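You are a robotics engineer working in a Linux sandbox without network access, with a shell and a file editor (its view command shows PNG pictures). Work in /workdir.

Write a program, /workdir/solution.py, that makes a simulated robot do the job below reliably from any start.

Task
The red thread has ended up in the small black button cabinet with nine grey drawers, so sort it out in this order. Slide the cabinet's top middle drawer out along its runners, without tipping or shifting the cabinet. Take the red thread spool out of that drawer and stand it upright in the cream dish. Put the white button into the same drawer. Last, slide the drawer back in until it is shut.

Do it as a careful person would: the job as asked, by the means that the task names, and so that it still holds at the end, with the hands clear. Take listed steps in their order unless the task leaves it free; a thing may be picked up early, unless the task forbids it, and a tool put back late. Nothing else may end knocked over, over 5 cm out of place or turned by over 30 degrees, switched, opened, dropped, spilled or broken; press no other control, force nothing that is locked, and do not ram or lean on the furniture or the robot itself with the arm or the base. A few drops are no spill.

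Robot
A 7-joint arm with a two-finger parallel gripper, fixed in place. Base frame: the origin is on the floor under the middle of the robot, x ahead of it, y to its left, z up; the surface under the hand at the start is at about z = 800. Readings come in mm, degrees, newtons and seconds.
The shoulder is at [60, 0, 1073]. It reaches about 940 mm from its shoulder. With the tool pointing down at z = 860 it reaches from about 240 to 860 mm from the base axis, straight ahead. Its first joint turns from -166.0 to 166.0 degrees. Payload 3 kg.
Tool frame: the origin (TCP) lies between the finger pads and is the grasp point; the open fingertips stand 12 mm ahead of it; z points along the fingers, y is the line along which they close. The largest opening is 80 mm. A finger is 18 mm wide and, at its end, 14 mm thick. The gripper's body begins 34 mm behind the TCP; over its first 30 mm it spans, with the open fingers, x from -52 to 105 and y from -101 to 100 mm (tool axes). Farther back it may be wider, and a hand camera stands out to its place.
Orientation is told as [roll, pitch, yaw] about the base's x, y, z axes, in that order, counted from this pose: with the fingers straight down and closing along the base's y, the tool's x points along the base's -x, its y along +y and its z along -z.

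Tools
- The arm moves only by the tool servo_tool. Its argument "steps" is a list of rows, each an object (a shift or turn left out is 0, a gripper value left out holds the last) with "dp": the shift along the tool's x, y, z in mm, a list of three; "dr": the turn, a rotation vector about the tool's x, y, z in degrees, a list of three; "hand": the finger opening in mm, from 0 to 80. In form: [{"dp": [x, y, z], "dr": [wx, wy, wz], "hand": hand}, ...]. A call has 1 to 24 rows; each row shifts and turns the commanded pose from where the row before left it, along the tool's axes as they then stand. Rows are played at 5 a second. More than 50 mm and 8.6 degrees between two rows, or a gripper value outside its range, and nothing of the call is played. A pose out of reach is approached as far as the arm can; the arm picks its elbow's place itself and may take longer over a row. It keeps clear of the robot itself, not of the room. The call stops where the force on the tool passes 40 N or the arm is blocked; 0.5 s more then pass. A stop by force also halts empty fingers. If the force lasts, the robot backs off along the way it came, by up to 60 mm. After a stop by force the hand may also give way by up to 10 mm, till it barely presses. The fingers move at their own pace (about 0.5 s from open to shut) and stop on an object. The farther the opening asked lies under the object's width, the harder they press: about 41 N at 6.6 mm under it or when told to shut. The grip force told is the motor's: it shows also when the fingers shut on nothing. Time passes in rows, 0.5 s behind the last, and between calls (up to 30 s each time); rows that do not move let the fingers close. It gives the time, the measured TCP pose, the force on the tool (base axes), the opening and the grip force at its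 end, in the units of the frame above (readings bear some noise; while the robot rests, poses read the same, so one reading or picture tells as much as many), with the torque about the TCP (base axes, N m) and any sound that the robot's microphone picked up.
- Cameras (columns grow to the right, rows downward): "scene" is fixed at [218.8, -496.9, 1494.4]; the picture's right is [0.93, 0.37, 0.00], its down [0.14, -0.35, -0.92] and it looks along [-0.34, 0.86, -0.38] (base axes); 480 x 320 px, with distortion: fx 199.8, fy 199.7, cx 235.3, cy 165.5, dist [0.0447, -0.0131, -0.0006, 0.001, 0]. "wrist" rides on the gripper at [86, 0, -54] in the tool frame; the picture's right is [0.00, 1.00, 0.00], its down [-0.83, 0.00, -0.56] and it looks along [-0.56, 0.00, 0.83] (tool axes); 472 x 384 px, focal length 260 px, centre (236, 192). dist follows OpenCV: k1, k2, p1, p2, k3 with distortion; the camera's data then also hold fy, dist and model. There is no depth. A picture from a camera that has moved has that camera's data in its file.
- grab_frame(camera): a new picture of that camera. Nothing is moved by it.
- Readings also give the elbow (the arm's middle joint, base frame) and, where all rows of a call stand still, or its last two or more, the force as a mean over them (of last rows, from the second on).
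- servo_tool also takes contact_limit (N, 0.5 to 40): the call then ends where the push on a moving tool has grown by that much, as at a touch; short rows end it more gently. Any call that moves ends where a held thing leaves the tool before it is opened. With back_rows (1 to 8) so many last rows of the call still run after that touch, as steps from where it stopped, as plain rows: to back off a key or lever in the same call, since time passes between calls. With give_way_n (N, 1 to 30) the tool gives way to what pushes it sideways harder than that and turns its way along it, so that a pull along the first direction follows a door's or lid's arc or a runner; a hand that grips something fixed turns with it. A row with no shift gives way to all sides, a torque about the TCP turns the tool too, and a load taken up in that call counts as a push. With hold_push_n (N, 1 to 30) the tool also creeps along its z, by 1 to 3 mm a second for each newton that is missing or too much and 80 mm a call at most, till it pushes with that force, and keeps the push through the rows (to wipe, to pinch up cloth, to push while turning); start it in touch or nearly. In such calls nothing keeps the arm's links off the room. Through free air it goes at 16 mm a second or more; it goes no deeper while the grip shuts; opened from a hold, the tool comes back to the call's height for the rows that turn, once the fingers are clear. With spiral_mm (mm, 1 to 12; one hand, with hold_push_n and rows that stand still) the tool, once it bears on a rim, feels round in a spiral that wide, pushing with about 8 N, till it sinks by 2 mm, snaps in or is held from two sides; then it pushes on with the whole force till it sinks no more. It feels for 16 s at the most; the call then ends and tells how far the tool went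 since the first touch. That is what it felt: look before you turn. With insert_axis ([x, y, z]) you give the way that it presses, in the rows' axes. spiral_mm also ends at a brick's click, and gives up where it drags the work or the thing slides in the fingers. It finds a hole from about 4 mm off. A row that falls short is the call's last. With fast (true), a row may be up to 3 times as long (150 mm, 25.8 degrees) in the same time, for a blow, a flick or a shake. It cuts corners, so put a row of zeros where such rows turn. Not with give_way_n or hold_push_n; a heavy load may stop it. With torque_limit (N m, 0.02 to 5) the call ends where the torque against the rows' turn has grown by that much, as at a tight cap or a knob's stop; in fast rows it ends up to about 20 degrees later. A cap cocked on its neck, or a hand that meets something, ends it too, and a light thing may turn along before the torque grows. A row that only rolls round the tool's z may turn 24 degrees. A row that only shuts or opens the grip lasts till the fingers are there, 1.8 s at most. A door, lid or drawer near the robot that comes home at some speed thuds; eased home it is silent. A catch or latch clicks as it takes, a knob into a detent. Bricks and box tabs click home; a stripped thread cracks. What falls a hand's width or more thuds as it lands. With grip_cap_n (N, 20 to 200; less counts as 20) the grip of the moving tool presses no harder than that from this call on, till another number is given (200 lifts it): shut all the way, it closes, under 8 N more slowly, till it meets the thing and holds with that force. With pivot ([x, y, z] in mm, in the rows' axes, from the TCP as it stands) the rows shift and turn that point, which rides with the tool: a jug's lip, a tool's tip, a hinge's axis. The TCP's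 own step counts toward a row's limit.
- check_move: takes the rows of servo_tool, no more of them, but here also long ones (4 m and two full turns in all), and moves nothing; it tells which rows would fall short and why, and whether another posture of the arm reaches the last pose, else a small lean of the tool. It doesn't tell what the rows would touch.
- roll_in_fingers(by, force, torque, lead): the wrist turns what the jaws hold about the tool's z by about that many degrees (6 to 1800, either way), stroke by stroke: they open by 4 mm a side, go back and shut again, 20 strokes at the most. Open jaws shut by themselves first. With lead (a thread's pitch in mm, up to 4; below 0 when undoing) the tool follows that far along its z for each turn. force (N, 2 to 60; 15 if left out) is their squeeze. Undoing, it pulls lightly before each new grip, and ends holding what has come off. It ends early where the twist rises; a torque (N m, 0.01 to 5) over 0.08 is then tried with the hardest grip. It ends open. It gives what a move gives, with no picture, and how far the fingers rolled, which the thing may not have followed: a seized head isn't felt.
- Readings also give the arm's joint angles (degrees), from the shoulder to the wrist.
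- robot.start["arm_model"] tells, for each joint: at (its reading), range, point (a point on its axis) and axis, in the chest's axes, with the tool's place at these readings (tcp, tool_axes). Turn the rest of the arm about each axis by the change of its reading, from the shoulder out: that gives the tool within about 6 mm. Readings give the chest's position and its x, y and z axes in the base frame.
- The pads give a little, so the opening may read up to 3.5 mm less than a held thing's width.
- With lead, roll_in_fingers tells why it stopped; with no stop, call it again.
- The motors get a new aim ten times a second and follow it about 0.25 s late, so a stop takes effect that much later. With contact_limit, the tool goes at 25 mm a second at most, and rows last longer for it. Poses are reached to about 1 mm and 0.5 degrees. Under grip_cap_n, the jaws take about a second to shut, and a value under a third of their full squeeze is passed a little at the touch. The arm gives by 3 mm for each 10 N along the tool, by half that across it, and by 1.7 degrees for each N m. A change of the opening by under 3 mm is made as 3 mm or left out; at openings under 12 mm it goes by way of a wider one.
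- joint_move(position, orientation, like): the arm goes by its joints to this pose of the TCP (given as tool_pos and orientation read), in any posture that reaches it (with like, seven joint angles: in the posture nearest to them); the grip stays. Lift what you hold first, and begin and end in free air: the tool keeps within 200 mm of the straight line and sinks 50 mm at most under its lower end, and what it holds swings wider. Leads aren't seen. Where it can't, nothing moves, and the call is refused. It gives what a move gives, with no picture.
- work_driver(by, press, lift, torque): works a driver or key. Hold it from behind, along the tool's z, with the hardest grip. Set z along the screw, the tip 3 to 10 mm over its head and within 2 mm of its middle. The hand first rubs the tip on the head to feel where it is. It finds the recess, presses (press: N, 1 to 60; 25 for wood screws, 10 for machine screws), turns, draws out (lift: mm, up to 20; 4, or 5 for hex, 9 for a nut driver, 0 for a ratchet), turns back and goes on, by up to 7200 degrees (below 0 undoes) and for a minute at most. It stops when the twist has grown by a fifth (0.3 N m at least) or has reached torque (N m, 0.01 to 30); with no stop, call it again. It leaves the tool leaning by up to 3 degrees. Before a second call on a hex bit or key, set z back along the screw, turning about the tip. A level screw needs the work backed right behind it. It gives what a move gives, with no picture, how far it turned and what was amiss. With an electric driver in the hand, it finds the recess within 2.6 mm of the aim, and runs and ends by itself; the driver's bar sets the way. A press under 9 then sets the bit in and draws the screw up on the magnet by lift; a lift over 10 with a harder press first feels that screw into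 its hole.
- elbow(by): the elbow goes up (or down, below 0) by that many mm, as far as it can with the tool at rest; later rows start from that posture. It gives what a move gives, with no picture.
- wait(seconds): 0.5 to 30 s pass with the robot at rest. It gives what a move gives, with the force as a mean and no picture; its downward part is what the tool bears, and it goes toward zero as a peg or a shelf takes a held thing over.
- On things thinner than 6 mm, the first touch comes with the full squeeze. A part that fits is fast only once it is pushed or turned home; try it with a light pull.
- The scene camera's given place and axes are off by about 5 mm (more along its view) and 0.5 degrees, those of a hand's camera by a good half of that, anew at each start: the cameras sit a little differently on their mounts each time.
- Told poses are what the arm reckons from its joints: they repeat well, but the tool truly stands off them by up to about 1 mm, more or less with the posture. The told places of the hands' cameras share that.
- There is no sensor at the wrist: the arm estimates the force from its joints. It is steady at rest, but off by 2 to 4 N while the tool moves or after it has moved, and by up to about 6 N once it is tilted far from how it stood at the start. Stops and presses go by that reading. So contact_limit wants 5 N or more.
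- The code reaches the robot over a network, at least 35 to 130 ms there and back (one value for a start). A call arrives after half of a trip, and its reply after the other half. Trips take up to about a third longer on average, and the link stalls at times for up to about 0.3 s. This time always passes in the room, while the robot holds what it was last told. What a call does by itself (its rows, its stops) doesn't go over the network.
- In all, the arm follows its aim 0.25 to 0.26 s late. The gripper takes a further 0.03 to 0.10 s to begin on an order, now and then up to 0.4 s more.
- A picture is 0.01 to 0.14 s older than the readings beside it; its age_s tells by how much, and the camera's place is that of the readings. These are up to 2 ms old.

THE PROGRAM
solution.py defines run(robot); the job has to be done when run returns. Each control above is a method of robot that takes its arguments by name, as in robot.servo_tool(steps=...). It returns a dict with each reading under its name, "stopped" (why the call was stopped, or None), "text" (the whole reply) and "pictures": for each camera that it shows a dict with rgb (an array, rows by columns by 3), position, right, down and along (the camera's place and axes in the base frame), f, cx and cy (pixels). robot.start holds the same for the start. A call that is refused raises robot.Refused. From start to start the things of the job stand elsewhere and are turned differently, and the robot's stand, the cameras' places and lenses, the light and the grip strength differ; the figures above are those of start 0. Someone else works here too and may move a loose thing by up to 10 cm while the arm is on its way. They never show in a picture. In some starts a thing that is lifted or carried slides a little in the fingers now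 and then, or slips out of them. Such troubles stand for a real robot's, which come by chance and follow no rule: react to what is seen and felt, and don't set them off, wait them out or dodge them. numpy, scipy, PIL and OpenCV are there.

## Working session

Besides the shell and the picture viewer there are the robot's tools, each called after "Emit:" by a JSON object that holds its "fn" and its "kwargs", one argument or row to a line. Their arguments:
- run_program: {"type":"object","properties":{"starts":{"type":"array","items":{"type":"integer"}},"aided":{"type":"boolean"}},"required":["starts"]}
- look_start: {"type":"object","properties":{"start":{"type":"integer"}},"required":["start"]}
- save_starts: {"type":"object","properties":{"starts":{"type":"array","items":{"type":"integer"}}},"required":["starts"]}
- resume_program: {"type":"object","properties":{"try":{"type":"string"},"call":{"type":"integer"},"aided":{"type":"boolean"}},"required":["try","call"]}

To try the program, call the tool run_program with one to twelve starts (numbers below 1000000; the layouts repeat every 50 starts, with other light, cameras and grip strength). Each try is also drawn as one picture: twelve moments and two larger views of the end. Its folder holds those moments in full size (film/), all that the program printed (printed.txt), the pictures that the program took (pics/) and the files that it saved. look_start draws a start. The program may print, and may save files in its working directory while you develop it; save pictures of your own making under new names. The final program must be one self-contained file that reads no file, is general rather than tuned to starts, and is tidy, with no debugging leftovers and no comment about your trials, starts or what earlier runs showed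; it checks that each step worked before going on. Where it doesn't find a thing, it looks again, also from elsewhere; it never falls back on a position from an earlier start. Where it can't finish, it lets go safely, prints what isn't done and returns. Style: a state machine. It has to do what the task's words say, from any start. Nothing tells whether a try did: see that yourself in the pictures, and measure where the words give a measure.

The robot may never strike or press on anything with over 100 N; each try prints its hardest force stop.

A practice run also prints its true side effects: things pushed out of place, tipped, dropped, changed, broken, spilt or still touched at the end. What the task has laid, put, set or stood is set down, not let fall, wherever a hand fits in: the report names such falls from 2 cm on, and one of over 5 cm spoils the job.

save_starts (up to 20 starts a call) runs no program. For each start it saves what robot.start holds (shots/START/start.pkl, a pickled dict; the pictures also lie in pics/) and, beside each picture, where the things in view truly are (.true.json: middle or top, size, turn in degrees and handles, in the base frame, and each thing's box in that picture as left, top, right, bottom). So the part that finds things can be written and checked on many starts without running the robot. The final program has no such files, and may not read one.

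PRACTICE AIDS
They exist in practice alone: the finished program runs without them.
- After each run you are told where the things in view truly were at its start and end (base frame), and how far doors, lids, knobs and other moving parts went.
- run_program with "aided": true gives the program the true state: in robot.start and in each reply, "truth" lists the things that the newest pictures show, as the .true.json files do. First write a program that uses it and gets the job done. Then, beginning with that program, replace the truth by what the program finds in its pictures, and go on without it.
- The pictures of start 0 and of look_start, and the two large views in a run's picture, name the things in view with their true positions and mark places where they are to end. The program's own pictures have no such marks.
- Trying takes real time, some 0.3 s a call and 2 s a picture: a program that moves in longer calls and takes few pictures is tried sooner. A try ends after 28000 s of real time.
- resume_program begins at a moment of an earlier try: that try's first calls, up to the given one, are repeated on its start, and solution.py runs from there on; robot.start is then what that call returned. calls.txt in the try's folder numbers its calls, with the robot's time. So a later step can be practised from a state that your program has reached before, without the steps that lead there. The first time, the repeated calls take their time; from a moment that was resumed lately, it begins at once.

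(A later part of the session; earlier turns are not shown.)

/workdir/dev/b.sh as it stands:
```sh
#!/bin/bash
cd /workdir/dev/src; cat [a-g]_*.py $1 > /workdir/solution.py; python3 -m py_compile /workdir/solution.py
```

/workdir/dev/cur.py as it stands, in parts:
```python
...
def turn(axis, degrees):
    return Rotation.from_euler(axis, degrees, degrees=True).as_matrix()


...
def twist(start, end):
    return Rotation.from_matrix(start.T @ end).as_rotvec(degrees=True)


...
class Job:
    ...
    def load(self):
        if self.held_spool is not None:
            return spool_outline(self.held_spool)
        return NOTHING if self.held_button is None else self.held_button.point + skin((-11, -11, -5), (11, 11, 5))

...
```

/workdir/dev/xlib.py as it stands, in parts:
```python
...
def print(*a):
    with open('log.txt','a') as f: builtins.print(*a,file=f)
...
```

```bash
cd /workdir; cat dev/src/a_base.py dev/src/d_arm.py dev/src/hooks.py
```

```text
"""Opens the top middle drawer, stands the red spool in the dish, puts the white button in and shuts the drawer.

All things are found with the hand camera. The job is a state machine (class Job): after each step it surveys
the scene and chooses the next step by what it sees, so a step that went wrong is simply met again.
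"""
import copy
import itertools
from collections import Counter, namedtuple
from contextlib import suppress
from dataclasses import dataclass, field, replace

import cv2
import numpy as np
from scipy.optimize import least_squares, minimize
from scipy.spatial.transform import Rotation

EX, EY, EZ = np.eye(3)
FINGERS_DOWN = np.diag([-1.0, 1.0, -1.0])

# Sizes of the things, in mm. Cabinet axes: x to the right, y into it, z up, from the foot of its face.
CABINET_HALF, CABINET_DEPTH, CABINET_HEIGHT = 150.0, 160.0, 240.0
COLUMNS, ROWS = (-98.7, 0.0, 98.7), (39.9, 118.6, 197.3)
FRONT_HALF_WIDTH, FRONT_HALF_HEIGHT, FRONT_SET_BACK = 45.5, 35.5, 1.4
HANDLE_HALF, HANDLE_OUT, HANDLE_RISE = 28.0, 26.0, 5.7
DRAWER_WALL, DRAWER_FLOOR, DRAWER_RIM, DRAWER_TRAVEL = 2.2, 166.7, 232.8, 115.0
DISH_RADIUS, DISH_HEIGHT, DISH_FLOOR, DISH_FLAT = 55.0, 26.0, 6.5, 31.0
SPOOL_RADIUS, SPOOL_HEIGHT, THREAD_RADIUS, FLANGE = 14.0, 43.0, 12.3, 5.7
BUTTON_RADIUS, BUTTON_HEIGHT = 10.75, 4.0
BASKET_HEIGHT, BASKET_FLARE = 135.0, 22.0
SURFACE_GUESS = 800.0

TOUCH = 5.0          # the push that counts as a touch, in N
NEEDS = (12, 7, 3)   # the gaps that the hand tries to keep, in turn
FOREARM_GAP = 20.0   # the gap that the forearm keeps
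STAND_OFF = 60.0     # from this far back along the fingers it closes in on a thing
FREE_HEIGHT = 330.0  # this high over the surface, hand and load clear all things

NOTHING = np.zeros((0, 3))
UPRIGHT = SPOOL_HEIGHT / 2 * EZ

Pose = namedtuple("Pose", "point tool")
Hold = namedtuple("Hold", "tilt point")
Spool = namedtuple("Spool", "centre axis")
Floor = namedtuple("Floor", "middle reach")


def vec(*values):
    return np.array(values, float)


def unit(v):
    return v / np.maximum(np.linalg.norm(v, axis=-1, keepdims=True), 1e-9)


def turn(axis, degrees):
    return Rotation.from_euler(axis, degrees, degrees=True).as_matrix()


def aim(heading, tilt):
    """Tool axes with the camera facing along the heading and the fingers leaning that way by tilt."""
    return turn("z", heading) @ turn("y", -tilt) @ FINGERS_DOWN


def bearing(v):
    return np.degrees(np.arctan2(v[1], v[0]))


def backed(pose, by):
    return Pose(pose.point - by * pose.tool[:, 2], pose.tool)


def grid(*axes):
    return np.stack(np.meshgrid(*axes, indexing="ij"), -1).reshape(-1, len(axes))


def drawer_box(out):
    return (-FRONT_HALF_WIDTH, -out, ROWS[2] - FRONT_HALF_HEIGHT), (FRONT_HALF_WIDTH, 0, DRAWER_RIM)


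class Cabinet:
    """The cabinet's place; converts between its axes and the base frame."""

    def __init__(self, x, y, z, yaw):
        self.place = vec(x, y, z, yaw)
        self.foot = vec(x, y, z)
        self.axes = turn("z", yaw)
        self.facing = 90.0 + yaw

    def world(self, points):
        return np.asarray(points, float) @ self.axes.T + self.foot

    def local(self, points):
        return (np.asarray(points, float) - self.foot) @ self.axes

    def corners(self, box):
        return self.world(grid(*zip(*box)))


# ---------------------------------------------------------------- the arm

def twist(start, end):
    return Rotation.from_matrix(start.T @ end).as_rotvec(degrees=True)


def between(start, end, step, swing):
    """Poses from start (left out) to end, at most step mm and swing degrees apart."""
    shift, spin = end.point - start.point, twist(start.tool, end.tool)
    count = int(np.ceil(max(np.linalg.norm(shift) / step, np.linalg.norm(spin) / swing, 1e-6)))
    return [Pose(start.point + share * shift, start.tool @ Rotation.from_rotvec(share * spin, degrees=True).as_matrix())
            for share in np.arange(1, count + 1) / count]


class Linkage:
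    """The arm's joints, to foresee the postures that a move leads through."""

    def __init__(self, start):
        model, chest, axes = start["arm_model"], vec(*start["chest position"]), np.array(start["chest axes"])
        self.at, self.range = vec(*model["at"]), np.array(model["range"]) + (4, -4)
        self.range[3, 1], self.range[4] = 165, (-120, 120)  # the elbow stays off the body, the wrist doesn't flip
        self.points, self.axes = chest + model["point"] @ axes, unit(model["axis"] @ axes)
        self.pose = Pose(chest + model["tcp"] @ axes, (model["tool_axes"] @ axes).T)

    def frames(self, joints):
        """A point and the axis of each joint, and the tool's pose."""
        spin, shift, points, axes = np.eye(3), np.zeros(3), [], []
        turns = Rotation.from_rotvec(self.axes * (joints - self.at)[:, None], degrees=True).as_matrix()
        for point, axis, joint in zip(self.points, self.axes, turns):
            points.append(spin @ point + shift)
            axes.append(spin @ axis)
            spin, shift = spin @ joint, shift + spin @ (point - joint @ point)
        return np.array(points), np.array(axes), Pose(spin @ self.pose.point + shift, spin @ self.pose.tool)

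    def step(self, joints, goal):
        """The nearest joints that give a pose close by, or None where the arm would not get there."""
        for _ in range(4):
            points, axes, pose = self.frames(joints)
            spin = np.radians(pose.tool @ twist(pose.tool, goal.tool))
            miss = np.concatenate([(goal.point - pose.point) / 300, spin])
            if np.linalg.norm(miss) < 0.003:
                return joints if np.all((joints > self.range[:, 0]) & (joints < self.range[:, 1])) else None
            rates = np.hstack([np.cross(axes, pose.point - points) / 300, axes])
            joints = joints + np.degrees(rates @ np.linalg.solve(rates.T @ rates + 1e-3 * np.eye(6), miss))
        return None

    def stiff_tool(self, joints, point):
        """The tool's axes once shoulder and elbow alone have brought it to the point."""
        for _ in range(20):
            points, axes, pose = self.frames(joints)
            rates = np.cross(axes, pose.point - points) * (np.arange(7) < 4)[:, None]
            joints = joints + np.degrees(np.linalg.pinv(rates.T) @ (point - pose.point) / 3)
        return pose.tool

    def forearm(self, joints):
        """Balls that cover the forearm and the wrist joints: their middles and radii."""
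        points, axes, _ = self.frames(joints)
        aside, back, radii = vec((0, 45, 82, 90, 90, 0, 0), (0, 0, 0, 60, 120, 220, 300), (52, 56, 56, 38, 38, 62, 62))
        return points[5] + np.outer(aside, axes[5]) - np.outer(back, axes[4]), radii


class Arm:
    """Keeps the commanded pose and the newest readings, and turns poses into rows."""

    def __init__(self, robot):
        self.robot, self.linkage = robot, Linkage(robot.start)
        self.mount_errors, self.touched = [], False
        self.note(robot.start)
        self.pose = self.actual
        self.look()

    def note(self, reply):
        self.actual = Pose(vec(*reply["tool_pos"]), turn("xyz", reply["orientation"]) @ FINGERS_DOWN)
        self.joints, self.opening = vec(*reply["joint angles"]), reply["opening"]

    def play(self, poses, openings, **limits):
        """Plays one row for each pose. False if the robot stopped or fell short on the way."""
        for first in range(0, len(poses), 24):
            rows = []
            for pose, opening in list(zip(poses, openings))[first:first + 24]:
                rows.append({"dp": ((pose.point - self.pose.point) @ self.pose.tool).tolist(),
                             "dr": twist(self.pose.tool, pose.tool).tolist()})
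                if opening is not None:
                    rows[-1]["hand"] = float(opening)
                self.pose = pose
            reply = self.robot.servo_tool(steps=rows, **limits)
            self.note(reply)
            self.touched = "force" in (reply["stopped"] or "")
            if reply["stopped"] or "out of reach" in reply["text"]:
                self.pose = self.actual
                return False
        return True

    def go(self, point, tool=None, opening=None, step=45.0, **limits):
        poses = between(self.pose, Pose(point, self.pose.tool if tool is None else tool), step, 8.0)
        return self.play(poses, [opening] * len(poses), **limits)

    def shift(self, by, **options):
        return self.go(self.pose.point + by, **options)

    def feel(self, point, step=10.0):
        """Moves slowly to the point. False if something is touched first; a stop counts once a creep repeats it."""
        for _ in range(4):
            if self.go(point, step=step, contact_limit=TOUCH):
                return True
            rest = point - self.pose.point
            creep = unit(rest) * min(np.linalg.norm(rest), 4)
            if not self.touched or not self.shift(creep, step=0.7, contact_limit=TOUCH):
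                break
        return False

    def grip(self, opening):
        self.play([self.pose], [opening])
        return self.opening

    def swing(self, pose):
        """Goes through free air to the pose, in the plain posture with the elbow up."""
        angles = Rotation.from_matrix(pose.tool @ FINGERS_DOWN).as_euler("xyz", degrees=True)
        azimuth = bearing(pose.point - self.linkage.points[0])
        like = [azimuth, -25, 0, 120, 0, 90, (azimuth - angles[2] + 225) % 360 - 225]
        self.note(self.robot.joint_move(position=pose.point.tolist(), orientation=angles.tolist(), like=like))
        self.pose = self.actual

    def look(self):
        """A new view. The first ones with open fingers also tell how the camera sits on its mount."""
        picture = self.robot.grab_frame(camera="wrist")["pictures"]["wrist"]
        if self.opening > 60 and len(self.mount_errors) < 7:
            error = find_mount_error(View(picture, *self.actual, self.opening, np.zeros(3)))
            self.mount_errors += [] if error is None else [error]
        return View(picture, *self.actual, self.opening, np.median(self.mount_errors or [np.zeros(3)], 0))




# ======== development hooks ========
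import pickle as _pk, builtins as _bi, time as _tm
def dbg(*a):
    with open('log.txt','a') as f: _bi.print(*[np.round(x,1).tolist() if isinstance(x,np.ndarray) else (round(x,2) if isinstance(x,float) else x) for x in a],file=f)
def _truth(T):
    o=[]
    for t in T or []:
        n=t['name']
        if n=='button cabinet' and 'centre' in t: o.append(f"cab{t['centre']}y{t['yaw']}t{t['tilt']}")
        elif 'top centre' in n and 'now' in t: o.append(f"d={t['now']}")
        elif n=='thread spool' and 'centre' in t: o.append(f"spool{t['centre']}t{t['tilt']}")
        elif 'dish' in n and 'centre' in t: o.append(f"dish{t['centre']}")
        elif 'button' in n and 'centre' in t and 'cabinet' not in n: o.append(f"{n}{t['centre']}")
    return ' '.join(o).replace('.0,',',').replace('.0]',']')
class _Spy:
    def __init__(s,robot):
        s.r=robot; s.start=robot.start; s.Refused=robot.Refused; s.last=robot.start; s.rec=[]; s.n=0; s.state='start'
        s.keep('start',{},s.start)
    def keep(s,name,kw,rep):
        if 'tool_pos' in rep: s.last=rep
        d={k:s.last.get(k) for k in ('t','tool_pos','orientation','contact_force','torque','opening','joint angles','elbow')}
        d.update(call=s.n,name=name,kw=kw,stopped=rep.get('stopped'),truth=rep.get('truth'),text=rep.get('text'),state=s.state)
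        pics=rep.get('pictures') or {}
        if 'wrist' in pics: d['picture']=pics['wrist']
        if name=='start': d.update({k:rep.get(k) for k in ('arm_model','chest position','chest axes')})
        with open('rec.pkl','ab') as f: _pk.dump(d,f)
        if name not in('start','grab_frame'):
            txt=rep.get('text') or ''
            snd=[l[:80] for l in txt.split('\n') if 'sound' in l or 'heard' in l or 'out of reach' in l]
            dbg('  #%d'%s.n,name[:5],d['t'],d['tool_pos'],[round(a) for a in d['orientation']],'F',d['contact_force'],'op',d['opening'],'q',[round(a) for a in d['joint angles']],(d['stopped'] or '')[:90],*snd)
        elif name=='grab_frame':
            held=[]
            if 10<d['opening']<32:
                R=turn('xyz',d['orientation'])@FINGERS_DOWN
                for t in rep.get('truth') or []:
                    if 'centre' in t and np.linalg.norm(np.array(t['centre'])-d['tool_pos'])<40: held+=['HELD',t['name'],(np.array(t['centre'])-d['tool_pos'])@R,t.get('tilt')]
            dbg('  #%d'%s.n,'picture',_truth(rep.get('truth')),*held)
    def __getattr__(s,name):
        def f(**kw):
            rep=getattr(s.r,name)(**kw); s.n+=1; s.keep(name,kw,rep); return rep
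        return f
def _wrap(name):
    f=getattr(Job,name)
    def g(self,*a):
        self.arm.robot.state=name; t0=_tm.process_time()
        if name!='choose_step': dbg('STATE',name)
        try: r=f(self,*a)
        except Exception as e:
            dbg('TROUBLE',name,repr(e)); raise
        sc=self.scene
        if name in('survey',) and sc:
            L=lambda p: None if p is None else sc.cabinet.local(p)
            dbg('  SEEN cab',sc.cabinet.place,'d',float(sc.drawer),'dish',sc.dish,L(sc.dish),'button',sc.button,L(sc.button),'spool',*(sc.spool or [None]),'baskets',[np.round(b).tolist() for b in sc.baskets])
        if _tm.process_time()-t0>4: dbg('  cpu',name,_tm.process_time()-t0)
        return r
    g.__name__=name; setattr(Job,name,g)
for _n in 'find_cabinet survey choose_step pull_drawer spread_drawer centre_spool take_spool stand_spool park_spool pick_spool pick_lying_spool make_room pick_button park_button put_button shut_drawer give_up'.split():
    if hasattr(Job,_n): _wrap(_n)
_run=run
def run(robot):
    try: _run(_Spy(robot))
    except Exception:
        import traceback; dbg(traceback.format_exc()); print('CRASH',traceback.format_exc()[-600:])
```

```bash
cd /workdir; cat dev/src/b_vision.py dev/src/c_things.py
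```

```text
# ---------------------------------------------------------------- vision

class View:
    """One picture of the hand camera, whose told place is corrected by the mount's error."""

    def __init__(self, picture, tcp, tool, opening, mount):
        self.rgb = picture["rgb"].astype(np.float32)
        self.grey = cv2.GaussianBlur(self.rgb.mean(2), (0, 0), 0.6)
        self.pale = cv2.GaussianBlur(self.rgb.min(2), (0, 0), 0.6)
        self.axes = np.array([picture["right"], picture["down"], picture["along"]], float)
        self.position = np.asarray(picture["position"], float) + tool @ mount
        self.focal = picture["f"]
        self.centre = vec(picture["cx"], picture["cy"]) - 0.5
        self.tcp, self.tool, self.opening = tcp, tool, opening
        self.free = np.ones(self.grey.shape, np.uint8)
        for side in (-1, 1):
            pad = grid((-10, 10), side * (opening / 2 + vec(-1, 16)), (-6, 13))
            shank = np.vstack([grid((-11, 11), side * (opening / 2 + vec(7, 17)), (-4,)),
                               grid((-12, 12), side * (opening / 2 + vec(10, 31)), (-21, -32))])
            self.hide(tcp + pad @ tool.T)
            self.hide(tcp + shank @ tool.T)

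    def hide(self, corners):
        pixels = np.clip(self.project(corners), -5000, 5000)
        cv2.fillConvexPoly(self.free, cv2.convexHull(pixels.round().astype(np.int32)), 0)

    def without(self, *things):
        """The same view, less the parts that these convex things (arrays of corners) cover."""
        other = copy.copy(self)
        other.free = self.free.copy()
        for corners in things:
            other.hide(corners)
        return other

    def project(self, points):
        seen = (points - self.position) @ self.axes.T
        return self.focal * seen[..., :2] / np.maximum(seen[..., 2:], 1e-3) + self.centre

    def ray(self, pixels):
        flat = (np.asarray(pixels, float) - self.centre) / self.focal
        return flat @ self.axes[:2] + self.axes[2]

    def at_height(self, pixels, z):
        ray = self.ray(pixels)
        return self.position + ray * (z - self.position[2]) / np.minimum(ray[..., 2:], -1e-6)

    @staticmethod
    def read(image, pixels):
        """The image's values at an array of pixels, rows by columns by 2; zero outside it."""
        return cv2.remap(image, np.clip(pixels, -9, 9999).astype(np.float32), None, cv2.INTER_LINEAR)

    def shows(self, points):
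        return self.read(self.free, self.project(points)) > 0


def line_edge(start, end, bright, count=6):
    """Edge samples along a line: each has a point, a tangent and the direction of the brighter side."""
    share = (np.arange(count)[:, None] + 1.0) / (count + 1)
    start, end = np.asarray(start, float), np.asarray(end, float)
    return np.stack(np.broadcast_arrays(start + share * (end - start), unit(end - start), bright), 1)


def disc_edge(radius, count=48):
    """Edge samples round a bright level disc."""
    angle = np.arange(count) * 2 * np.pi / count
    out = np.stack([np.cos(angle), np.sin(angle), 0 * angle], 1)
    return np.stack([radius * out, np.cross(EZ, out), -out], 1)


def placed(edges, origin, axes=np.eye(3)):
    edges = edges @ axes.T
    edges[:, 0] += origin
    return edges


def edge_profiles(view, edges, reach):
    """For each sample: its pixel, its normal, the steps along that and the relative rise of brightness there."""
    pixel = view.project(edges[:, 0])
    tangent = unit(view.project(edges[:, 0] + 0.1 * edges[:, 1]) - pixel)
    normal = tangent[:, ::-1] * (1, -1)
    normal *= np.sign(np.sum(normal * (view.project(edges[:, 0] + 0.1 * edges[:, 2]) - pixel), 1))[:, None]
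    steps = np.arange(-reach - 1, reach + 1.1, 0.5)
    across = pixel[:, None] + steps[:, None] * normal[:, None]
    profile = sum(view.read(view.grey, across + k * tangent[:, None]) for k in (-1, 0, 1)) / 3
    rise = (profile[:, 4:] - profile[:, :-4]) / (profile.mean(1, keepdims=True) + 12)
    return pixel, normal, steps[2:-2], rise


def fit_edges(view, model, guess, spread, reaches=(6, 3, 2), weakest=0.1, masked=True):
    """Fits model(values) to the picture's edges. Gives the values, the share that agree and how many do."""
    guess, spread = np.asarray(guess, float), np.asarray(spread, float)
    values = guess
    for reach in reaches:
        edges = model(values)
        pixel, normal, steps, rise = edge_profiles(view, edges, reach)
        best = np.argmax(rise * (1 - 0.4 * (steps / reach) ** 2), 1)
        weight = np.maximum(rise, 0) ** 2 * (np.abs(steps - steps[best, None]) < 1.3) + 1e-12
        found = pixel + normal * ((weight @ steps) / weight.sum(1))[:, None]
        seen = np.all((pixel > reach + 1) & (pixel < vec(*view.grey.shape[::-1]) - reach - 2), 1)
        if masked:
            seen &= view.shows(edges[None, :, 0])[0]
        strong = seen & (rise[np.arange(len(best)), best] > weakest)
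        if strong.sum() < 6:
            return guess, 0.0, 0

        def misses(trial):
            return np.sum(normal * (view.project(model(trial)[:, 0]) - found), 1)[strong]

        def cost(trial):
            miss = misses(trial) / (reach / 4)
            return np.concatenate([np.sign(miss) * np.sqrt(np.log1p(miss ** 2)), (trial - guess) / spread])

        values = least_squares(cost, values, x_scale=spread, max_nfev=20).x
    agree = int(np.sum(np.abs(misses(values)) < 1.2))
    return values, agree / seen.sum(), agree


def find_mount_error(view):
    """How far the camera sits from its told place, in tool axes, by the line where pad meets finger."""
    edges, pads, metal = [], [], []
    for side in (-1, 1):
        mirror, out = vec(1, side, 1), view.opening / 2 * EY
        tip, heel, back = (vec((9.5, 8.9, 8.8), (9.5, 9.0, -5.2), (-11, 8.6, -5.2)) + out) * mirror
        edges += [line_edge(tip, heel, side * EY, 10), line_edge(heel, back, side * EY, 10)]
        pads.append((grid((9.5,), (3, 5.5, 8), (-4, 1, 6)) + out) * mirror)
        beside = np.vstack([grid((9.5,), (10.2,), (-4, 1, 6)), grid((-6, 0, 6), (10.2,), (-5.2,))])
        metal.append((beside + out) * mirror)
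    edges = np.vstack(edges)
    shifts = np.arange(-8, 8.1, 0.5)
    errors = grid(shifts, shifts, np.arange(-12, 13, 2)) @ view.axes @ view.tool

    def tones(points):
        return np.log(view.read(view.grey, view.project(view.tcp + (points - errors[:, None]) @ view.tool.T)) + 8)

    contrast = np.minimum(*[tones(light).min(1) - tones(dark).max(1) for light, dark in zip(metal, pads)])
    guess = errors[np.argmax(np.minimum(contrast, 0.5) - np.sum((errors / 40) ** 2, 1))]
    error, share, _ = fit_edges(view, lambda e: placed(edges, view.tcp - view.tool @ e, view.tool),
                                guess, (4, 4, 4), (5, 3, 2), masked=False)
    return error if share > 0.85 else None


def front_edges(column, row):
    corners = [vec(column + a * FRONT_HALF_WIDTH, FRONT_SET_BACK, row + b * FRONT_HALF_HEIGHT)
               for a, b in ((-1, -1), (1, -1), (1, 1), (-1, 1), (-1, -1))]
    return np.vstack([line_edge(a, b, inward) for a, b, inward in zip(corners, corners[1:], (EZ, -EX, -EZ, EX))])


OTHER_FRONTS = np.vstack([front_edges(c, r) for c in COLUMNS for r in ROWS if (c, r) != (COLUMNS[1], ROWS[2])])


def fit_cabinet(view, cabinet, drawer, spread, reaches):
    """The cabinet's place by the outlines of the eight drawers that stay shut, and the share that agree."""
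    view = view.without(cabinet.corners(drawer_box(drawer)))
    place, share, count = fit_edges(view, lambda p: placed(OTHER_FRONTS, p[:3], turn("z", p[3])),
                                    cabinet.place, spread, reaches, weakest=0.2)
    return Cabinet(*place), share if count >= 40 else 0.0


def search_cabinet(view):
    """Looks for the pattern of nine light fronts on upright planes all round the camera."""
    cell = 5.0
    across, heights = np.arange(-CABINET_HALF, CABINET_HALF + 1, cell), np.arange(0, CABINET_HEIGHT + 1, cell)
    inside_x = np.clip((FRONT_HALF_WIDTH - np.abs(across[:, None] - COLUMNS).min(1)) / cell, 0, 1)
    inside_z = np.clip((FRONT_HALF_HEIGHT - np.abs(heights[:, None] - ROWS).min(1)) / cell, 0, 1)
    pattern = cv2.GaussianBlur(np.outer(inside_z, inside_x).astype(np.float32), (0, 0), 0.8)
    tone = np.log(view.grey + 15)
    sideways = np.arange(-650, 651, cell)
    looking = np.degrees(np.arctan2(view.axes[2, 1], view.axes[2, 0]))
    hits = []
    for yaw in looking - 90 + np.arange(-70, 71, 7):
        axes = turn("z", yaw)
        plane = sideways[:, None] * axes[:, 0] + heights[:, None, None] * EZ
        for distance in np.arange(100, 720, 8):
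            origin = vec(*view.position[:2], SURFACE_GUESS) + distance * axes[:, 1]
            flat = view.read(tone, view.project(origin + plane))
            flat = np.where(flat > 2, flat, tone.mean()).astype(np.float32)
            match = cv2.matchTemplate(flat, pattern, cv2.TM_CCOEFF)[0] / (pattern.size * pattern.std())
            match = np.minimum(cv2.matchTemplate(flat, pattern, cv2.TM_CCOEFF_NORMED)[0], 4 * match)
            best = int(np.argmax(match))
            hits.append((match[best], Cabinet(*(origin + (sideways[best] + CABINET_HALF) * axes[:, 0]), yaw)))
    hits.sort(key=lambda hit: -hit[0])
    for drawer in (0, DRAWER_TRAVEL):
        fits = [fit_cabinet(view, cabinet, drawer, (20, 20, 5, 8), (5, 4, 3, 2)) for _, cabinet in hits[:5]]
        cabinet, share = max(fits, key=lambda fit: fit[1])
        if share > 0.7:
            return cabinet, drawer
    return None


def measure_drawer(view, cabinet):
    """How far the top middle drawer is out, or None: by its front when nearly shut, else by its rim."""
    def fitted(edges, guess):
        (out,), _, count = fit_edges(view, lambda v: placed(edges, cabinet.world(-v[0] * EY), cabinet.axes),
                                     [guess], [10], (4, 2), weakest=0.08)
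        return out, count / len(edges)

    out, share = fitted(front_edges(COLUMNS[1], ROWS[2]), 0.0)
    if share > 0.72:
        return max(out, 0.0)
    inner, wall = FRONT_HALF_WIDTH - DRAWER_WALL, DRAWER_WALL
    rim = line_edge((-inner, wall, DRAWER_RIM), (inner, wall, DRAWER_RIM), -EY, 12)

    def rating(out):
        sides = [line_edge((s * inner, wall, DRAWER_RIM), (s * inner, min(out, 45), DRAWER_RIM), s * EX)
                 for s in (-1, 1)]
        edges = placed(np.vstack([rim] + sides), cabinet.world(-out * EY), cabinet.axes)
        rise = edge_profiles(view, edges, 1.5)[3].max(1)
        return rise[:12].clip(0.01, 0.6).prod() ** (1 / 12) * (0.08 + np.median(rise[12:]).clip(0, 0.2))

    guess = max(np.arange(4.5, DRAWER_TRAVEL + 3, 1.5), key=rating)
    out, share = fitted(rim, guess)
    return out if share > 0.7 and rating(guess) > 0.02 else None


def level_map(centre, reach, cell, axes=np.eye(3)):
    steps = np.arange(-reach, reach + cell / 2, cell)
    return centre + grid(steps, steps, (0,)).reshape(len(steps), len(steps), 3) @ axes.T


def find_disc(view, around, reach, radius, band, faintest):
    """The middle of the best pale disc of that radius, level with and near the given point, or None."""
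    points = level_map(around, reach + radius + band, band / 2)
    tone = np.where(view.shows(points), np.log(view.read(view.pale, view.project(points)) + 10), np.nan)
    contrasts = []
    for way in disc_edge(2 / band, 16)[:, 0, :2]:
        inside, outside = (np.roll(tone, np.round(-(radius + d) * way).astype(int), (0, 1)) for d in (-band, band))
        contrasts.append(np.clip(inside - outside, -0.5, 0.9))
    contrasts = np.sort(np.nan_to_num(contrasts, nan=0.1), 0)
    rating = np.where(np.linalg.norm(points - around, axis=2) <= reach, contrasts[1:12].mean(0), -1)

    def outline(values):
        return placed(disc_edge(radius * values[2]), (*values[:2], around[2]))

    for _ in range(4):
        best = np.unravel_index(np.argmax(rating), rating.shape)
        if rating[best] < faintest:
            break
        (x, y, size), share, count = fit_edges(view, outline, (*points[best][:2], 1.0), (band, band, 0.05),
                                               (5, 3, 2.5), weakest=0.06)
        if share > 0.6 and count >= 18 and abs(size - 1) < 0.12:
            return vec(x, y, around[2])
        rating[np.linalg.norm(points - points[best], axis=2) < radius] = -1
    return None


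def spool_parts(origin, rays, spool):
    """Which of these rays meet the spool's thread first, and which one of its flanges."""
    height, climb = (origin - spool.centre) @ spool.axis, rays @ spool.axis + 1e-9
    offset, flat = origin - spool.centre - height * spool.axis, rays - np.outer(climb, spool.axis)
    a, b = np.sum(flat ** 2, 1), flat @ offset

    def distance(radius, low, high):
        square = b ** 2 - a * (offset @ offset - radius ** 2)
        root, ends = np.sqrt(np.maximum(square, 0)), ((low - height) / climb, (high - height) / climb)
        near, far = np.maximum((-b - root) / a, np.minimum(*ends)), np.minimum((root - b) / a, np.maximum(*ends))
        return np.where((square > 0) & (near < far), near, np.inf)

    end, neck = SPOOL_HEIGHT / 2, SPOOL_HEIGHT / 2 - FLANGE
    thread = distance(THREAD_RADIUS, -neck, neck)
    flange = np.minimum(distance(SPOOL_RADIUS, neck, end), distance(SPOOL_RADIUS, -end, -neck))
    return thread < flange, flange < thread


def redness(view):
    """How much redder than its surroundings each pixel is, from -1 (not) to 1 (clearly)."""
    rgb = cv2.GaussianBlur(view.rgb, (0, 0), 0.7) + 6
    ratio = np.log(rgb[..., 0] / rgb[..., 1:].max(2))
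    around = cv2.medianBlur((np.clip(ratio, 0, 0.45) * 255).astype(np.uint8), 71) / np.float32(255)
    return np.clip((ratio - around - 0.38) / 0.15, -1, 1)


class SpoolPatch:
    """The part of a picture round a point, to hold spool poses against."""

    def __init__(self, view, red, point):
        size = 36 * view.focal / ((point - view.position) @ view.axes[2])
        span = np.linspace(-size, size, 70)
        pixels = (view.project(point) + grid(span, span))[None]
        self.origin, self.rays = view.position, view.ray(pixels[0])
        self.free, self.colours = view.read(view.free, pixels)[0] > 0, view.read(view.rgb, pixels)[0]
        self.red = np.maximum(view.read(red, pixels)[0], np.where(self.free, -1, 0))

    def fit(self, model, guesses):
        def misfit(values):
            return -self.red[spool_parts(self.origin, self.rays, model(values))[0]].sum()

        start = np.asarray(min(guesses, key=misfit), float)
        simplex = start + np.vstack([0 * start, 2 * np.eye(len(start))])
        return model(minimize(misfit, start, method="Nelder-Mead",
                              options={"initial_simplex": simplex, "xatol": 0.15, "fatol": 2}).x)

    def agreement(self, spool):
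        """The overlap of the red with the spool's thread, from 0 to 1; 0 where its flanges aren't pale."""
        thread, flange = spool_parts(self.origin, self.rays, spool)
        both, flange = thread & (self.red > 0), flange & self.free
        if both.sum() < 20 or not flange.any():
            return 0.0
        if np.quantile(self.colours[flange].min(1), 0.6) < 0.65 * np.median(self.colours[both, 0]):
            return 0.0
        return both.sum() / np.sum((thread & self.free) | (self.red > 0))


def find_flange(view, around, reach):
    """A spool that stands near this middle, by its upper flange: a pale disc with a dark hole. Or None."""
    rise = (SPOOL_HEIGHT / 2 - 2.5) * EZ
    flange = find_disc(view, around + rise, reach, SPOOL_RADIUS, 3, 0.15)
    if flange is None:
        return None
    top = flange - rise + UPRIGHT
    hole, ring = (view.read(view.grey, view.project(p)) for p in (level_map(top, 3, 1), top + disc_edge(9)[None, :, 0]))
    return Spool(flange - rise, EZ) if hole.min() < 0.75 * np.median(ring) else None


def find_spools(view, floor):
    """What may be the spool, standing or lying on this floor, the likeliest first."""
    red, rated = redness(view), [(0.85, find_flange(view, floor.middle + UPRIGHT, floor.reach))]
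    count, _, stats, middles = cv2.connectedComponentsWithStats((red > 0).astype(np.uint8))
    for blob in range(1, count):
        x, y, z = spot = view.at_height(middles[blob], floor.middle[2] + SPOOL_RADIUS)
        area = stats[blob, cv2.CC_STAT_AREA] * ((spot - view.position) @ view.axes[2] / view.focal) ** 2
        if not 30 < area < 1600 or np.linalg.norm((spot - floor.middle)[:2]) > floor.reach:
            continue
        patch, offsets = SpoolPatch(view, red, spot), (0, -4, 4, -8, 8)
        lying = patch.fit(lambda v: Spool(vec(v[0], v[1], z), turn("z", 5 * v[2])[:, 0]),
                          grid((x,), (y,), range(0, 36, 3)))
        standing = patch.fit(lambda v: Spool(vec(*v, floor.middle[2]) + UPRIGHT, EZ),
                             vec(x, y) + grid(offsets, offsets))
        rated += [(patch.agreement(spool), spool) for spool in (lying, standing)]
        standing = find_flange(view, standing.centre, 12)
        if standing is not None:
            rated.append((patch.agreement(standing) + 0.45, standing))
    return [spool for rating, spool in sorted(rated, key=lambda pair: -pair[0]) if spool and rating > 0.55]


def map_surface(view, cabinet):
    """The outline of the top in front of the cabinet, its bare spots, each with its room, and boxes round baskets."""
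    cell = 2.5
    points = level_map(cabinet.world((0, -150, 0)), 350, cell, cabinet.axes)
    local = cabinet.local(points)
    body = cabinet.world(grid((-CABINET_HALF, CABINET_HALF), (0, CABINET_DEPTH), (0, CABINET_HEIGHT)))
    seen = view.without(body).shows(points)
    colours = cv2.GaussianBlur(view.read(view.rgb, view.project(points)), (0, 0), 1.2)
    red, green, blue = np.log(colours + 6).transpose(2, 0, 1)
    before = seen & (np.abs(local[..., 0]) < CABINET_HALF) & (local[..., 1] > -220)
    warmth, yellow, light = (part - np.median(part[before]) for part in (red - green, green - blue, green))
    bare = seen & (np.abs(warmth) < 0.13) & (np.abs(yellow) < 0.12) & (np.abs(light) < 0.6)
    bare = cv2.medianBlur(bare.astype(np.uint8), 5)
    room = cv2.distanceTransform(bare, cv2.DIST_L2, 5) * cell
    spots = np.concatenate([points, room[..., None]], 2)[::8, ::8].reshape(-1, 4)
    _, patches = cv2.connectedComponents((room > 2 * cell).astype(np.uint8))
    top = np.argmax(np.bincount(patches[before & (patches > 0)], minlength=1))
    outline = cv2.convexHull(points[patches == top][:, :2].astype(np.float32))

    wicker = (seen & (yellow > 0.17) & (light < 0.3)).astype(np.uint8)
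    wicker = cv2.morphologyEx(wicker, cv2.MORPH_CLOSE, np.ones((7, 7)))
    count, labels = cv2.connectedComponents(cv2.morphologyEx(wicker, cv2.MORPH_OPEN, np.ones((9, 9))))
    baskets = []
    for foot in (local[labels == k] for k in range(1, count)):
        if len(foot) * cell ** 2 > 5000:
            baskets.append((foot.min(0) - BASKET_FLARE, foot.max(0) + vec(BASKET_FLARE, BASKET_FLARE, BASKET_HEIGHT)))
    return outline, spots[spots[:, 3] > 20], baskets
```

```bash
cd /workdir; ls; ls tries | tail -15; d=$(ls -d tries/034*172* 2>/dev/null || ls -d */034*172*); echo $d; grep -n -A22 'STATE pick_button' $d/log.txt | cut -c1-260 | head -70; grep SEEN $d/log.txt | cut -c1-300
```

```text
__pycache__
dev
pics
runs
shots
solution.py
start0
runs/034_start172
9:STATE pick_button
10-  #6 servo 11.5 [295.7, 583.1, 865.8] [0, -31, 90] F [-1.9, 0.8, -1.4] op 80.0 q [48, 28, 24, 125, 42, 0, -65] 
11-  #7 picture 
12-  #8 servo 12.6 [295.5, 597.4, 844.9] [0, -31, 90] F [-3.0, 1.2, 0.0] op 80.0 q [50, 33, 23, 122, 41, -1, -64] 
13-  #9 servo 14.2 [295.1, 609.9, 822.5] [0, -31, 90] F [-0.9, 2.9, -0.3] op 80.0 q [51, 37, 23, 118, 40, -3, -64] 
14-  #10 servo 15.3 [295.7, 610.1, 819.5] [0, -31, 90] F [-1.3, 2.3, -0.3] op 80.0 q [51, 38, 23, 118, 39, -3, -64] 
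15-  #11 servo 18.0 [296.3, 609.7, 814.9] [0, -31, 90] F [-0.6, 0.9, 0.5] op 80.0 q [50, 39, 24, 118, 39, -3, -65] stopped in row 11: the force on the tool changed by as much as was asked; the commanded po
16-  #12 servo 19.6 [296.2, 609.7, 814.9] [0, -31, 90] F [-1.5, 0.2, 1.8] op 80.0 q [50, 39, 24, 118, 39, -3, -65] stopped in row 4: the force on the tool changed by as much as was asked; the commanded pos
17-  #13 servo 20.4 [296.3, 609.9, 815.0] [0, -31, 90] F [-1.1, 2.3, 0.4] op 80.0 q [50, 39, 24, 118, 39, -3, -65] 
18-  #14 servo 21.8 [296.4, 609.8, 814.9] [0, -31, 90] F [-0.4, 0.6, 1.1] op 0.0 q [50, 39, 24, 118, 39, -3, -65] 
19-  #15 servo 23.1 [296.0, 609.6, 814.9] [0, -31, 90] F [-0.1, 1.8, 1.6] op 79.8 q [50, 39, 24, 118, 39, -3, -65] 
20-  #16 servo 24.5 [295.7, 579.3, 866.9] [0, -31, 90] F [-1.7, 1.9, -0.6] op 79.8 q [46, 28, 26, 126, 40, 0, -64] 
21-TROUBLE pick_button Trouble('the button was not gripped')
22-STATE survey
23-  #17 servo 27.3 [327.3, 460.3, 1150.8] [0, 8, 90] F [0.4, 0.2, 0.4] op 79.8 q [61, -1, 0, 106, -4, 82, -27] 
24-  #18 picture 
25-  SEEN cab [330.6, 645.0, 800.8, -0.1] d 0.31 dish [377.1, 470.0, 807.3] [46.8, -174.9, 6.5] button [300.3, 633.3, 802.8] [-30.2, -11.7, 2.0] spool None baskets [[[188.0, -170.0, -22.0], [372.0, 125.0, 135.0]]]
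26:STATE pick_button
27-STATE make_room
28-TROUBLE make_room Trouble('the hand does not fit in where it is needed')
29-STATE survey
30-  #19 servo 31.1 [328.6, 461.5, 1151.7] [0, 8, 90] F [-0.3, 0.8, 1.0] op 79.8 q [61, 0, 0, 106, -4, 82, -28] 
31-  #20 picture 
32-  SEEN cab [330.5, 645.1, 801.0, -0.1] d 0.17 dish [377.1, 470.0, 807.5] [46.8, -175.0, 6.5] button [300.4, 633.4, 803.0] [-30.1, -11.8, 2.0] spool None baskets [[[188.0, -162.0, -22.0], [372.0, 130.0, 135.0]]]
33:STATE pick_button
34-STATE make_room
35-TROUBLE make_room Trouble('the hand does not fit in where it is needed')
36-STATE survey
37-  #21 servo 34.1 [328.6, 461.5, 1151.6] [0, 8, 90] F [-0.2, 0.7, 1.0] op 79.8 q [61, 0, 0, 106, -4, 82, -28] 
38-  #22 picture 
39-  SEEN cab [330.6, 645.2, 800.9, -0.1] d 0.41 dish [377.2, 470.0, 807.4] [46.9, -175.2, 6.5] button [300.4, 633.5, 802.9] [-30.2, -11.7, 2.0] spool None baskets [[[188.0, -165.0, -22.0], [372.0, 130.0, 135.0]]]
40:STATE pick_button
41-STATE make_room
42-TROUBLE make_room Trouble('the hand does not fit in where it is needed')
43-STATE survey
44-  #23 servo 37.0 [328.6, 461.5, 1151.5] [0, 8, 90] F [-0.2, 0.5, 1.1] op 79.8 q [61, 0, 0, 106, -4, 82, -28] 
45-  #24 picture 
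46-  SEEN cab [330.6, 645.2, 800.9, -0.1] d 0.43 dish [377.2, 469.9, 807.4] [46.9, -175.2, 6.5] button [300.3, 633.5, 802.9] [-30.2, -11.7, 2.0] spool None baskets [[[188.0, -164.0, -22.0], [372.0, 130.0, 135.0]]]
47:STATE pick_button
48-STATE make_room
49-TROUBLE make_room Trouble('the hand does not fit in where it is needed')
50-STATE give_up
51-  #25 servo 40.0 [328.6, 461.5, 1151.5] [0, 8, 90] F [-0.2, 0.6, 0.9] op 79.8 q [61, 0, 0, 106, -4, 82, -28] 
  SEEN cab [330.3, 645.1, 800.8, 0.0] d 0.65 dish [376.8, 470.0, 807.3] [46.3, -175.1, 6.5] button [318.2, 615.5, 802.8] [-12.1, -29.5, 2.0] spool None baskets [[[185.0, -162.0, -22.0], [372.0, 127.0, 135.0]]]
  SEEN cab [330.6, 645.0, 800.8, -0.1] d 0.31 dish [377.1, 470.0, 807.3] [46.8, -174.9, 6.5] button [300.3, 633.3, 802.8] [-30.2, -11.7, 2.0] spool None baskets [[[188.0, -170.0, -22.0], [372.0, 125.0, 135.0]]]
  SEEN cab [330.5, 645.1, 801.0, -0.1] d 0.17 dish [377.1, 470.0, 807.5] [46.8, -175.0, 6.5] button [300.4, 633.4, 803.0] [-30.1, -11.8, 2.0] spool None baskets [[[188.0, -162.0, -22.0], [372.0, 130.0, 135.0]]]
  SEEN cab [330.6, 645.2, 800.9, -0.1] d 0.41 dish [377.2, 470.0, 807.4] [46.9, -175.2, 6.5] button [300.4, 633.5, 802.9] [-30.2, -11.7, 2.0] spool None baskets [[[188.0, -165.0, -22.0], [372.0, 130.0, 135.0]]]
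  SEEN cab [330.6, 645.2, 800.9, -0.1] d 0.43 dish [377.2, 469.9, 807.4] [46.9, -175.2, 6.5] button [300.3, 633.5, 802.9] [-30.2, -11.7, 2.0] spool None baskets [[[188.0, -164.0, -22.0], [372.0, 130.0, 135.0]]]ls: cannot access 'tries': No such file or directory
```

```bash
cd /workdir; cat dev/t41.py; cat dev/t42.py; cat dev/sum.py
```

```text
import pickle,glob,numpy as np,re,sys,time
sys.path.insert(0,'/workdir/dev'); import cur as S
def recs(d):
    f=open(d+'/rec.pkl','rb'); R=[]
    while True:
        try: R.append(pickle.load(f))
        except EOFError: return R
R=recs('runs/028_start161')
class A: pass
arm=A(); arm.linkage=S.Linkage(R[0]); r=R[5]
arm.joints=np.array(r['joint angles']); arm.pose=S.Pose(np.array(r['tool_pos']),S.turn('xyz',r['orientation'])@S.FINGERS_DOWN); arm.opening=80
job=S.Job.__new__(S.Job); job.arm=arm; job.held_spool=job.held_button=None
cab=S.Cabinet(280,595,800,0); dish=S.vec(200,472,806.5)
for ang in range(0,181,20):
    row=[]
    for d in (66,72,80,95):
        b=dish+d*S.vec(np.cos(np.radians(ang)),np.sin(np.radians(ang)),0); b[2]=802
        job.scene=S.Scene(cab,0,dish,b,None,baskets=[((185,-172,-22),(372,177,135))])
        t=time.time(); l=job.button_landing()
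        if l is None: row.append(f'{"None":>22}')
        else:
            o,p,w=l; row.append(f"o{o} h{S.bearing(p.tool[:,1])-90:5.0f} t{np.degrees(np.arctan2(-p.tool[2,0],-p.tool[2,2])):4.0f} {time.time()-t:4.1f}s")
    print(ang,*row,sep=' | ')
job.scene=S.Scene(cab,0,dish,S.vec(150,535,802),None); l=job.button_landing(); print(l and (l[0],l[1].point,S.bearing(l[1].tool[:,1])-90,l[1].tool[:,2]))
import pickle,glob,numpy as np,re,sys,time,json
sys.path.insert(0,'/workdir/dev'); import cur as S
def recs(d):
    f=open(d+'/rec.pkl','rb'); R=[]
    while True:
        try: R.append(pickle.load(f))
        except EOFError: return R
known={'034_start172':(318,615),'034_start171':(276,603),'034_start170':(342,641),'034_start211':(159,562)}
rows=[]
for d in sorted(glob.glob('runs/0[123]*')):
    if int(d[5:8])<13: continue
    try: R=recs(d); log=open(d+'/log.txt').read()
    except Exception: continue
    errs=[]; first=True
    for r in R:
        if 'picture' not in r or r['name']!='grab_frame': continue
        tcp=np.array(r['tool_pos']); tool=S.turn('xyz',r['orientation'])@S.FINGERS_DOWN
        if r['opening']>60 and len(errs)<7:
            e=S.find_mount_error(S.View(r['picture'],tcp,tool,r['opening'],np.zeros(3)))
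            if e is not None: errs.append(e)
        if r.get('state')!='pick_button': continue
        tr=[t['centre'] for t in r['truth'] or [] if t['name']=='button' and 'centre' in t and np.linalg.norm(np.array(t['centre'])-tcp)<90]
        if not tr and first and d[5:] in known: tr=[[*known[d[5:]],802]]
        first=False
        if not tr: continue
        true=np.array(tr[0],float)
        pre=log[:log.index('#%d picture'%r['call'])]
        m=re.findall(r'SEEN cab (\[[^\]]*\]) d ([\d.]+) .* button (\[[^\]]*\])',pre)
        if not m: continue
        cab=S.Cabinet(*eval(m[-1][0])); dr=float(m[-1][1]); b=np.array(eval(m[-1][2]))
        if np.linalg.norm(b-true)>12: continue
        v=S.View(r['picture'],tcp,tool,r['opening'],np.median(errs or [np.zeros(3)],0))
        c2,share=S.fit_cabinet(v,cab,dr,(8,8,4,3),(6,4,2))
        fw=S.unit(np.cross(tool[:,1],S.EZ)); tilt=np.degrees(np.arctan2(-tool[2,0],-tool[2,2]))
        out=[]
        for z in (cab.foot[2],c2.foot[2] if share>.65 else cab.foot[2],800):
            s=S.find_disc(v,S.vec(*b[:2],z+2),20,S.BUTTON_RADIUS,3.5,0.3)
            out.append(np.nan if s is None else (s-true)@fw)
        rows.append((tilt,(b-true)@fw,*out,share,cab.foot[2]-800,c2.foot[2]-800,d[5:]))
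pickle.dump(rows,open('dev/t42.pkl','wb'))
A=np.array([r[:8] for r in rows])
for lo,hi in ((-5,5),(10,22),(22,40)):
    a=A[(A[:,0]>lo)&(A[:,0]<hi)]
    print(lo,hi,len(a),'overview, close(z ov), close(used), close(true z): mean',np.nanmean(a[:,1:5],0).round(1),'sd',np.nanstd(a[:,1:5],0).round(1),'max',np.nanmax(abs(a[:,1:5]),0).round(1))
for r in rows:
    if r[0]>22: print(*[f'{x:6.1f}' for x in r[:8]],r[8])
import sys,glob,re
for d in sorted(glob.glob(f'/workdir/runs/{sys.argv[1]}_*'),key=lambda x:int(x.split('start')[1])):
    out=[]
    for l in open(d+'/log.txt'):
        if l.startswith('STATE'): n=l.split()[1]; out.append('.' if n=='survey' else n.replace('_drawer','').replace('_spool','S').replace('_button','B').replace('find_cabinet','find'))
        elif l.startswith('TROUBLE'): out.append('<<'+l.split(None,2)[2].strip()[8:60]+'>>')
        elif l.startswith('  #') and 'picture' not in l:
            n=l.split()[0]; tail=l.rsplit('] ',1)[1].strip()
            if tail and 'changed by as much' not in tail: out.append(f'[{n} {tail[:70]}]')
        elif 'Traceback' in l: out.append("CRASH")
        elif l.startswith('  cpu'): out.append('(cpu%.0f)'%float(l.split()[2]))
    print(d.split('/')[-1],' '.join(out))
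```

```bash
cd /workdir; dev/b.sh; cp solution.py dev/cur.py; dev/b.sh hooks.py; cat > dev/t43.py <<'E'
import pickle,glob,numpy as np,sys
sys.path.insert(0,'/workdir/dev'); import cur as S
from scipy.spatial.transform import Rotation as Ro
from collections import defaultdict
def recs(d):
    f=open(d+'/rec.pkl','rb'); R=[]
    while True:
        try: R.append(pickle.load(f))
        except EOFError: return R
st=defaultdict(list)
for d in sorted(glob.glob(sys.argv[1] if len(sys.argv)>1 else 'runs/03[4]*')+glob.glob('runs/025*')):
    R=recs(d); p=None
    for i,r in enumerate(R):
        a=np.array(r['tool_pos']); T=S.turn('xyz',r['orientation'])@S.FINGERS_DOWN
        if r['name'] in('start','joint_move'): p,Q=a,T
        elif r['name']=='servo_tool':
            for s in r['kw']['steps']:
                p=p+Q@s['dp']; Q=Q@Ro.from_rotvec(s['dr'],degrees=True).as_matrix()
            if r['stopped'] or 'out of reach' in r['text']: p,Q=a,T
            else:
                if d.endswith('034_start172') : print(r['call'],r['state'],(a-p).round(1),S.twist(Q,T).round(2))
                if i+1<len(R) and R[i+1]['name']=='grab_frame':
                    pic=R[i+1]['picture']; cam=np.array(pic['position'])
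                    st[r['state']].append([*(a-p),np.linalg.norm(S.twist(Q,T))])
for k,v in st.items():
    v=np.array(v); print(f'{k:14}',len(v),'mean',v.mean(0).round(2),'sd',v.std(0).round(2),'max',abs(v).max(0).round(1))
R=recs('runs/034_start172'); print(R[7]['text'][:600]); print(R[6]['text'][:900])
E
python3 dev/t43.py
```

```text
4 survey [ 1.2 -0.9 -0.2] [0.07 0.1  0.23]
6 pick_button [ 1.4 -1.8 -0.6] [0.42 0.2  0.04]
8 pick_button [ 1.4 -1.7 -0.2] [0.38 0.2  0.13]
9 pick_button [ 1.  -2.1 -1.2] [0.32 0.2  0.04]
10 pick_button [ 1.6 -1.9 -0.2] [0.32 0.2  0.04]
13 pick_button [ 0.1  0.2 -0.4] [0. 0. 0.]
14 pick_button [ 0.2  0.1 -0.5] [0.05 0.   0.09]
15 pick_button [-0.2 -0.1 -0.5] [0.05 0.   0.09]
16 pick_button [-0.4  0.4  0. ] [0.05 0.   0.09]
17 survey [-0.9  1.6 -0.7] [ 0.12  0.2  -0.14]
19 survey [-1.7  1.5  0.9] [ 0.12  0.1  -0.17]
21 survey [-1.6  1.4  0.6] [ 0.13  0.2  -0.19]
23 survey [-1.7  1.3  0.6] [ 0.13  0.2  -0.19]
25 give_up [-1.7  1.3  0.6] [ 0.13  0.2  -0.19]
survey         152 mean [-0.19  0.01  0.1   0.3 ] sd [0.69 0.73 0.62 0.14] max [2.2 2.2 2.2 0.7]
pull_drawer    46 mean [ 0.03 -0.2  -0.08  0.29] sd [0.81 0.55 0.73 0.11] max [1.6 1.4 2.1 0.5]
take_spool     23 mean [-0.41 -0.01 -0.08  0.32] sd [0.75 0.61 0.81 0.14] max [2.3 1.3 1.7 0.6]
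stand_spool    23 mean [ 0.09  0.05 -0.22  0.27] sd [0.6  0.46 0.48 0.12] max [1.3 1.3 1.5 0.5]
pick_button    36 mean [ 0.14 -0.08 -0.15  0.32] sd [0.65 0.73 0.48 0.14] max [1.4 2.  1.7 0.6]
shut_drawer    23 mean [-0.04 -0.41  0.07  0.37] sd [0.66 0.7  0.56 0.1 ] max [1.5 1.3 1.3 0.6]
park_spool     16 mean [-0.15 -0.33 -0.11  0.05] sd [0.27 0.45 0.28 0.06] max [0.6 0.9 0.7 0.1]
pick_spool     16 mean [-0.05 -0.13 -0.02  0.27] sd [0.33 0.47 0.3  0.12] max [0.9 1.  0.8 0.6]
centre_spool   1 mean [ 1.27 -1.44  1.24  0.46] sd [0. 0. 0. 0.] max [1.3 1.4 1.2 0.5]
taken
t: 11.5
tool_pos: [295.7, 583.1, 865.8]
orientation: [-0.4, -30.8, 90.0]
contact_force: [-1.9, 0.8, -1.4]
torque: [0.05, -0.33, -0.09]
opening: 80.0
grasp_force: 0.0
joint angles: [47.9, 28.5, 24.4, 124.9, 41.8, -0.1, -64.9]
elbow: [180.0, 184.1, 1315.1]
joints allow a turn about the tool's z of: [200.0, -230.0]
chest position: [0.0, -0.1, 1072.8]
chest axes: [[1.0, 0.0, 0.0], [0.0, 1.0, 0.0], [0.0, 0.0, 1.0]]
```

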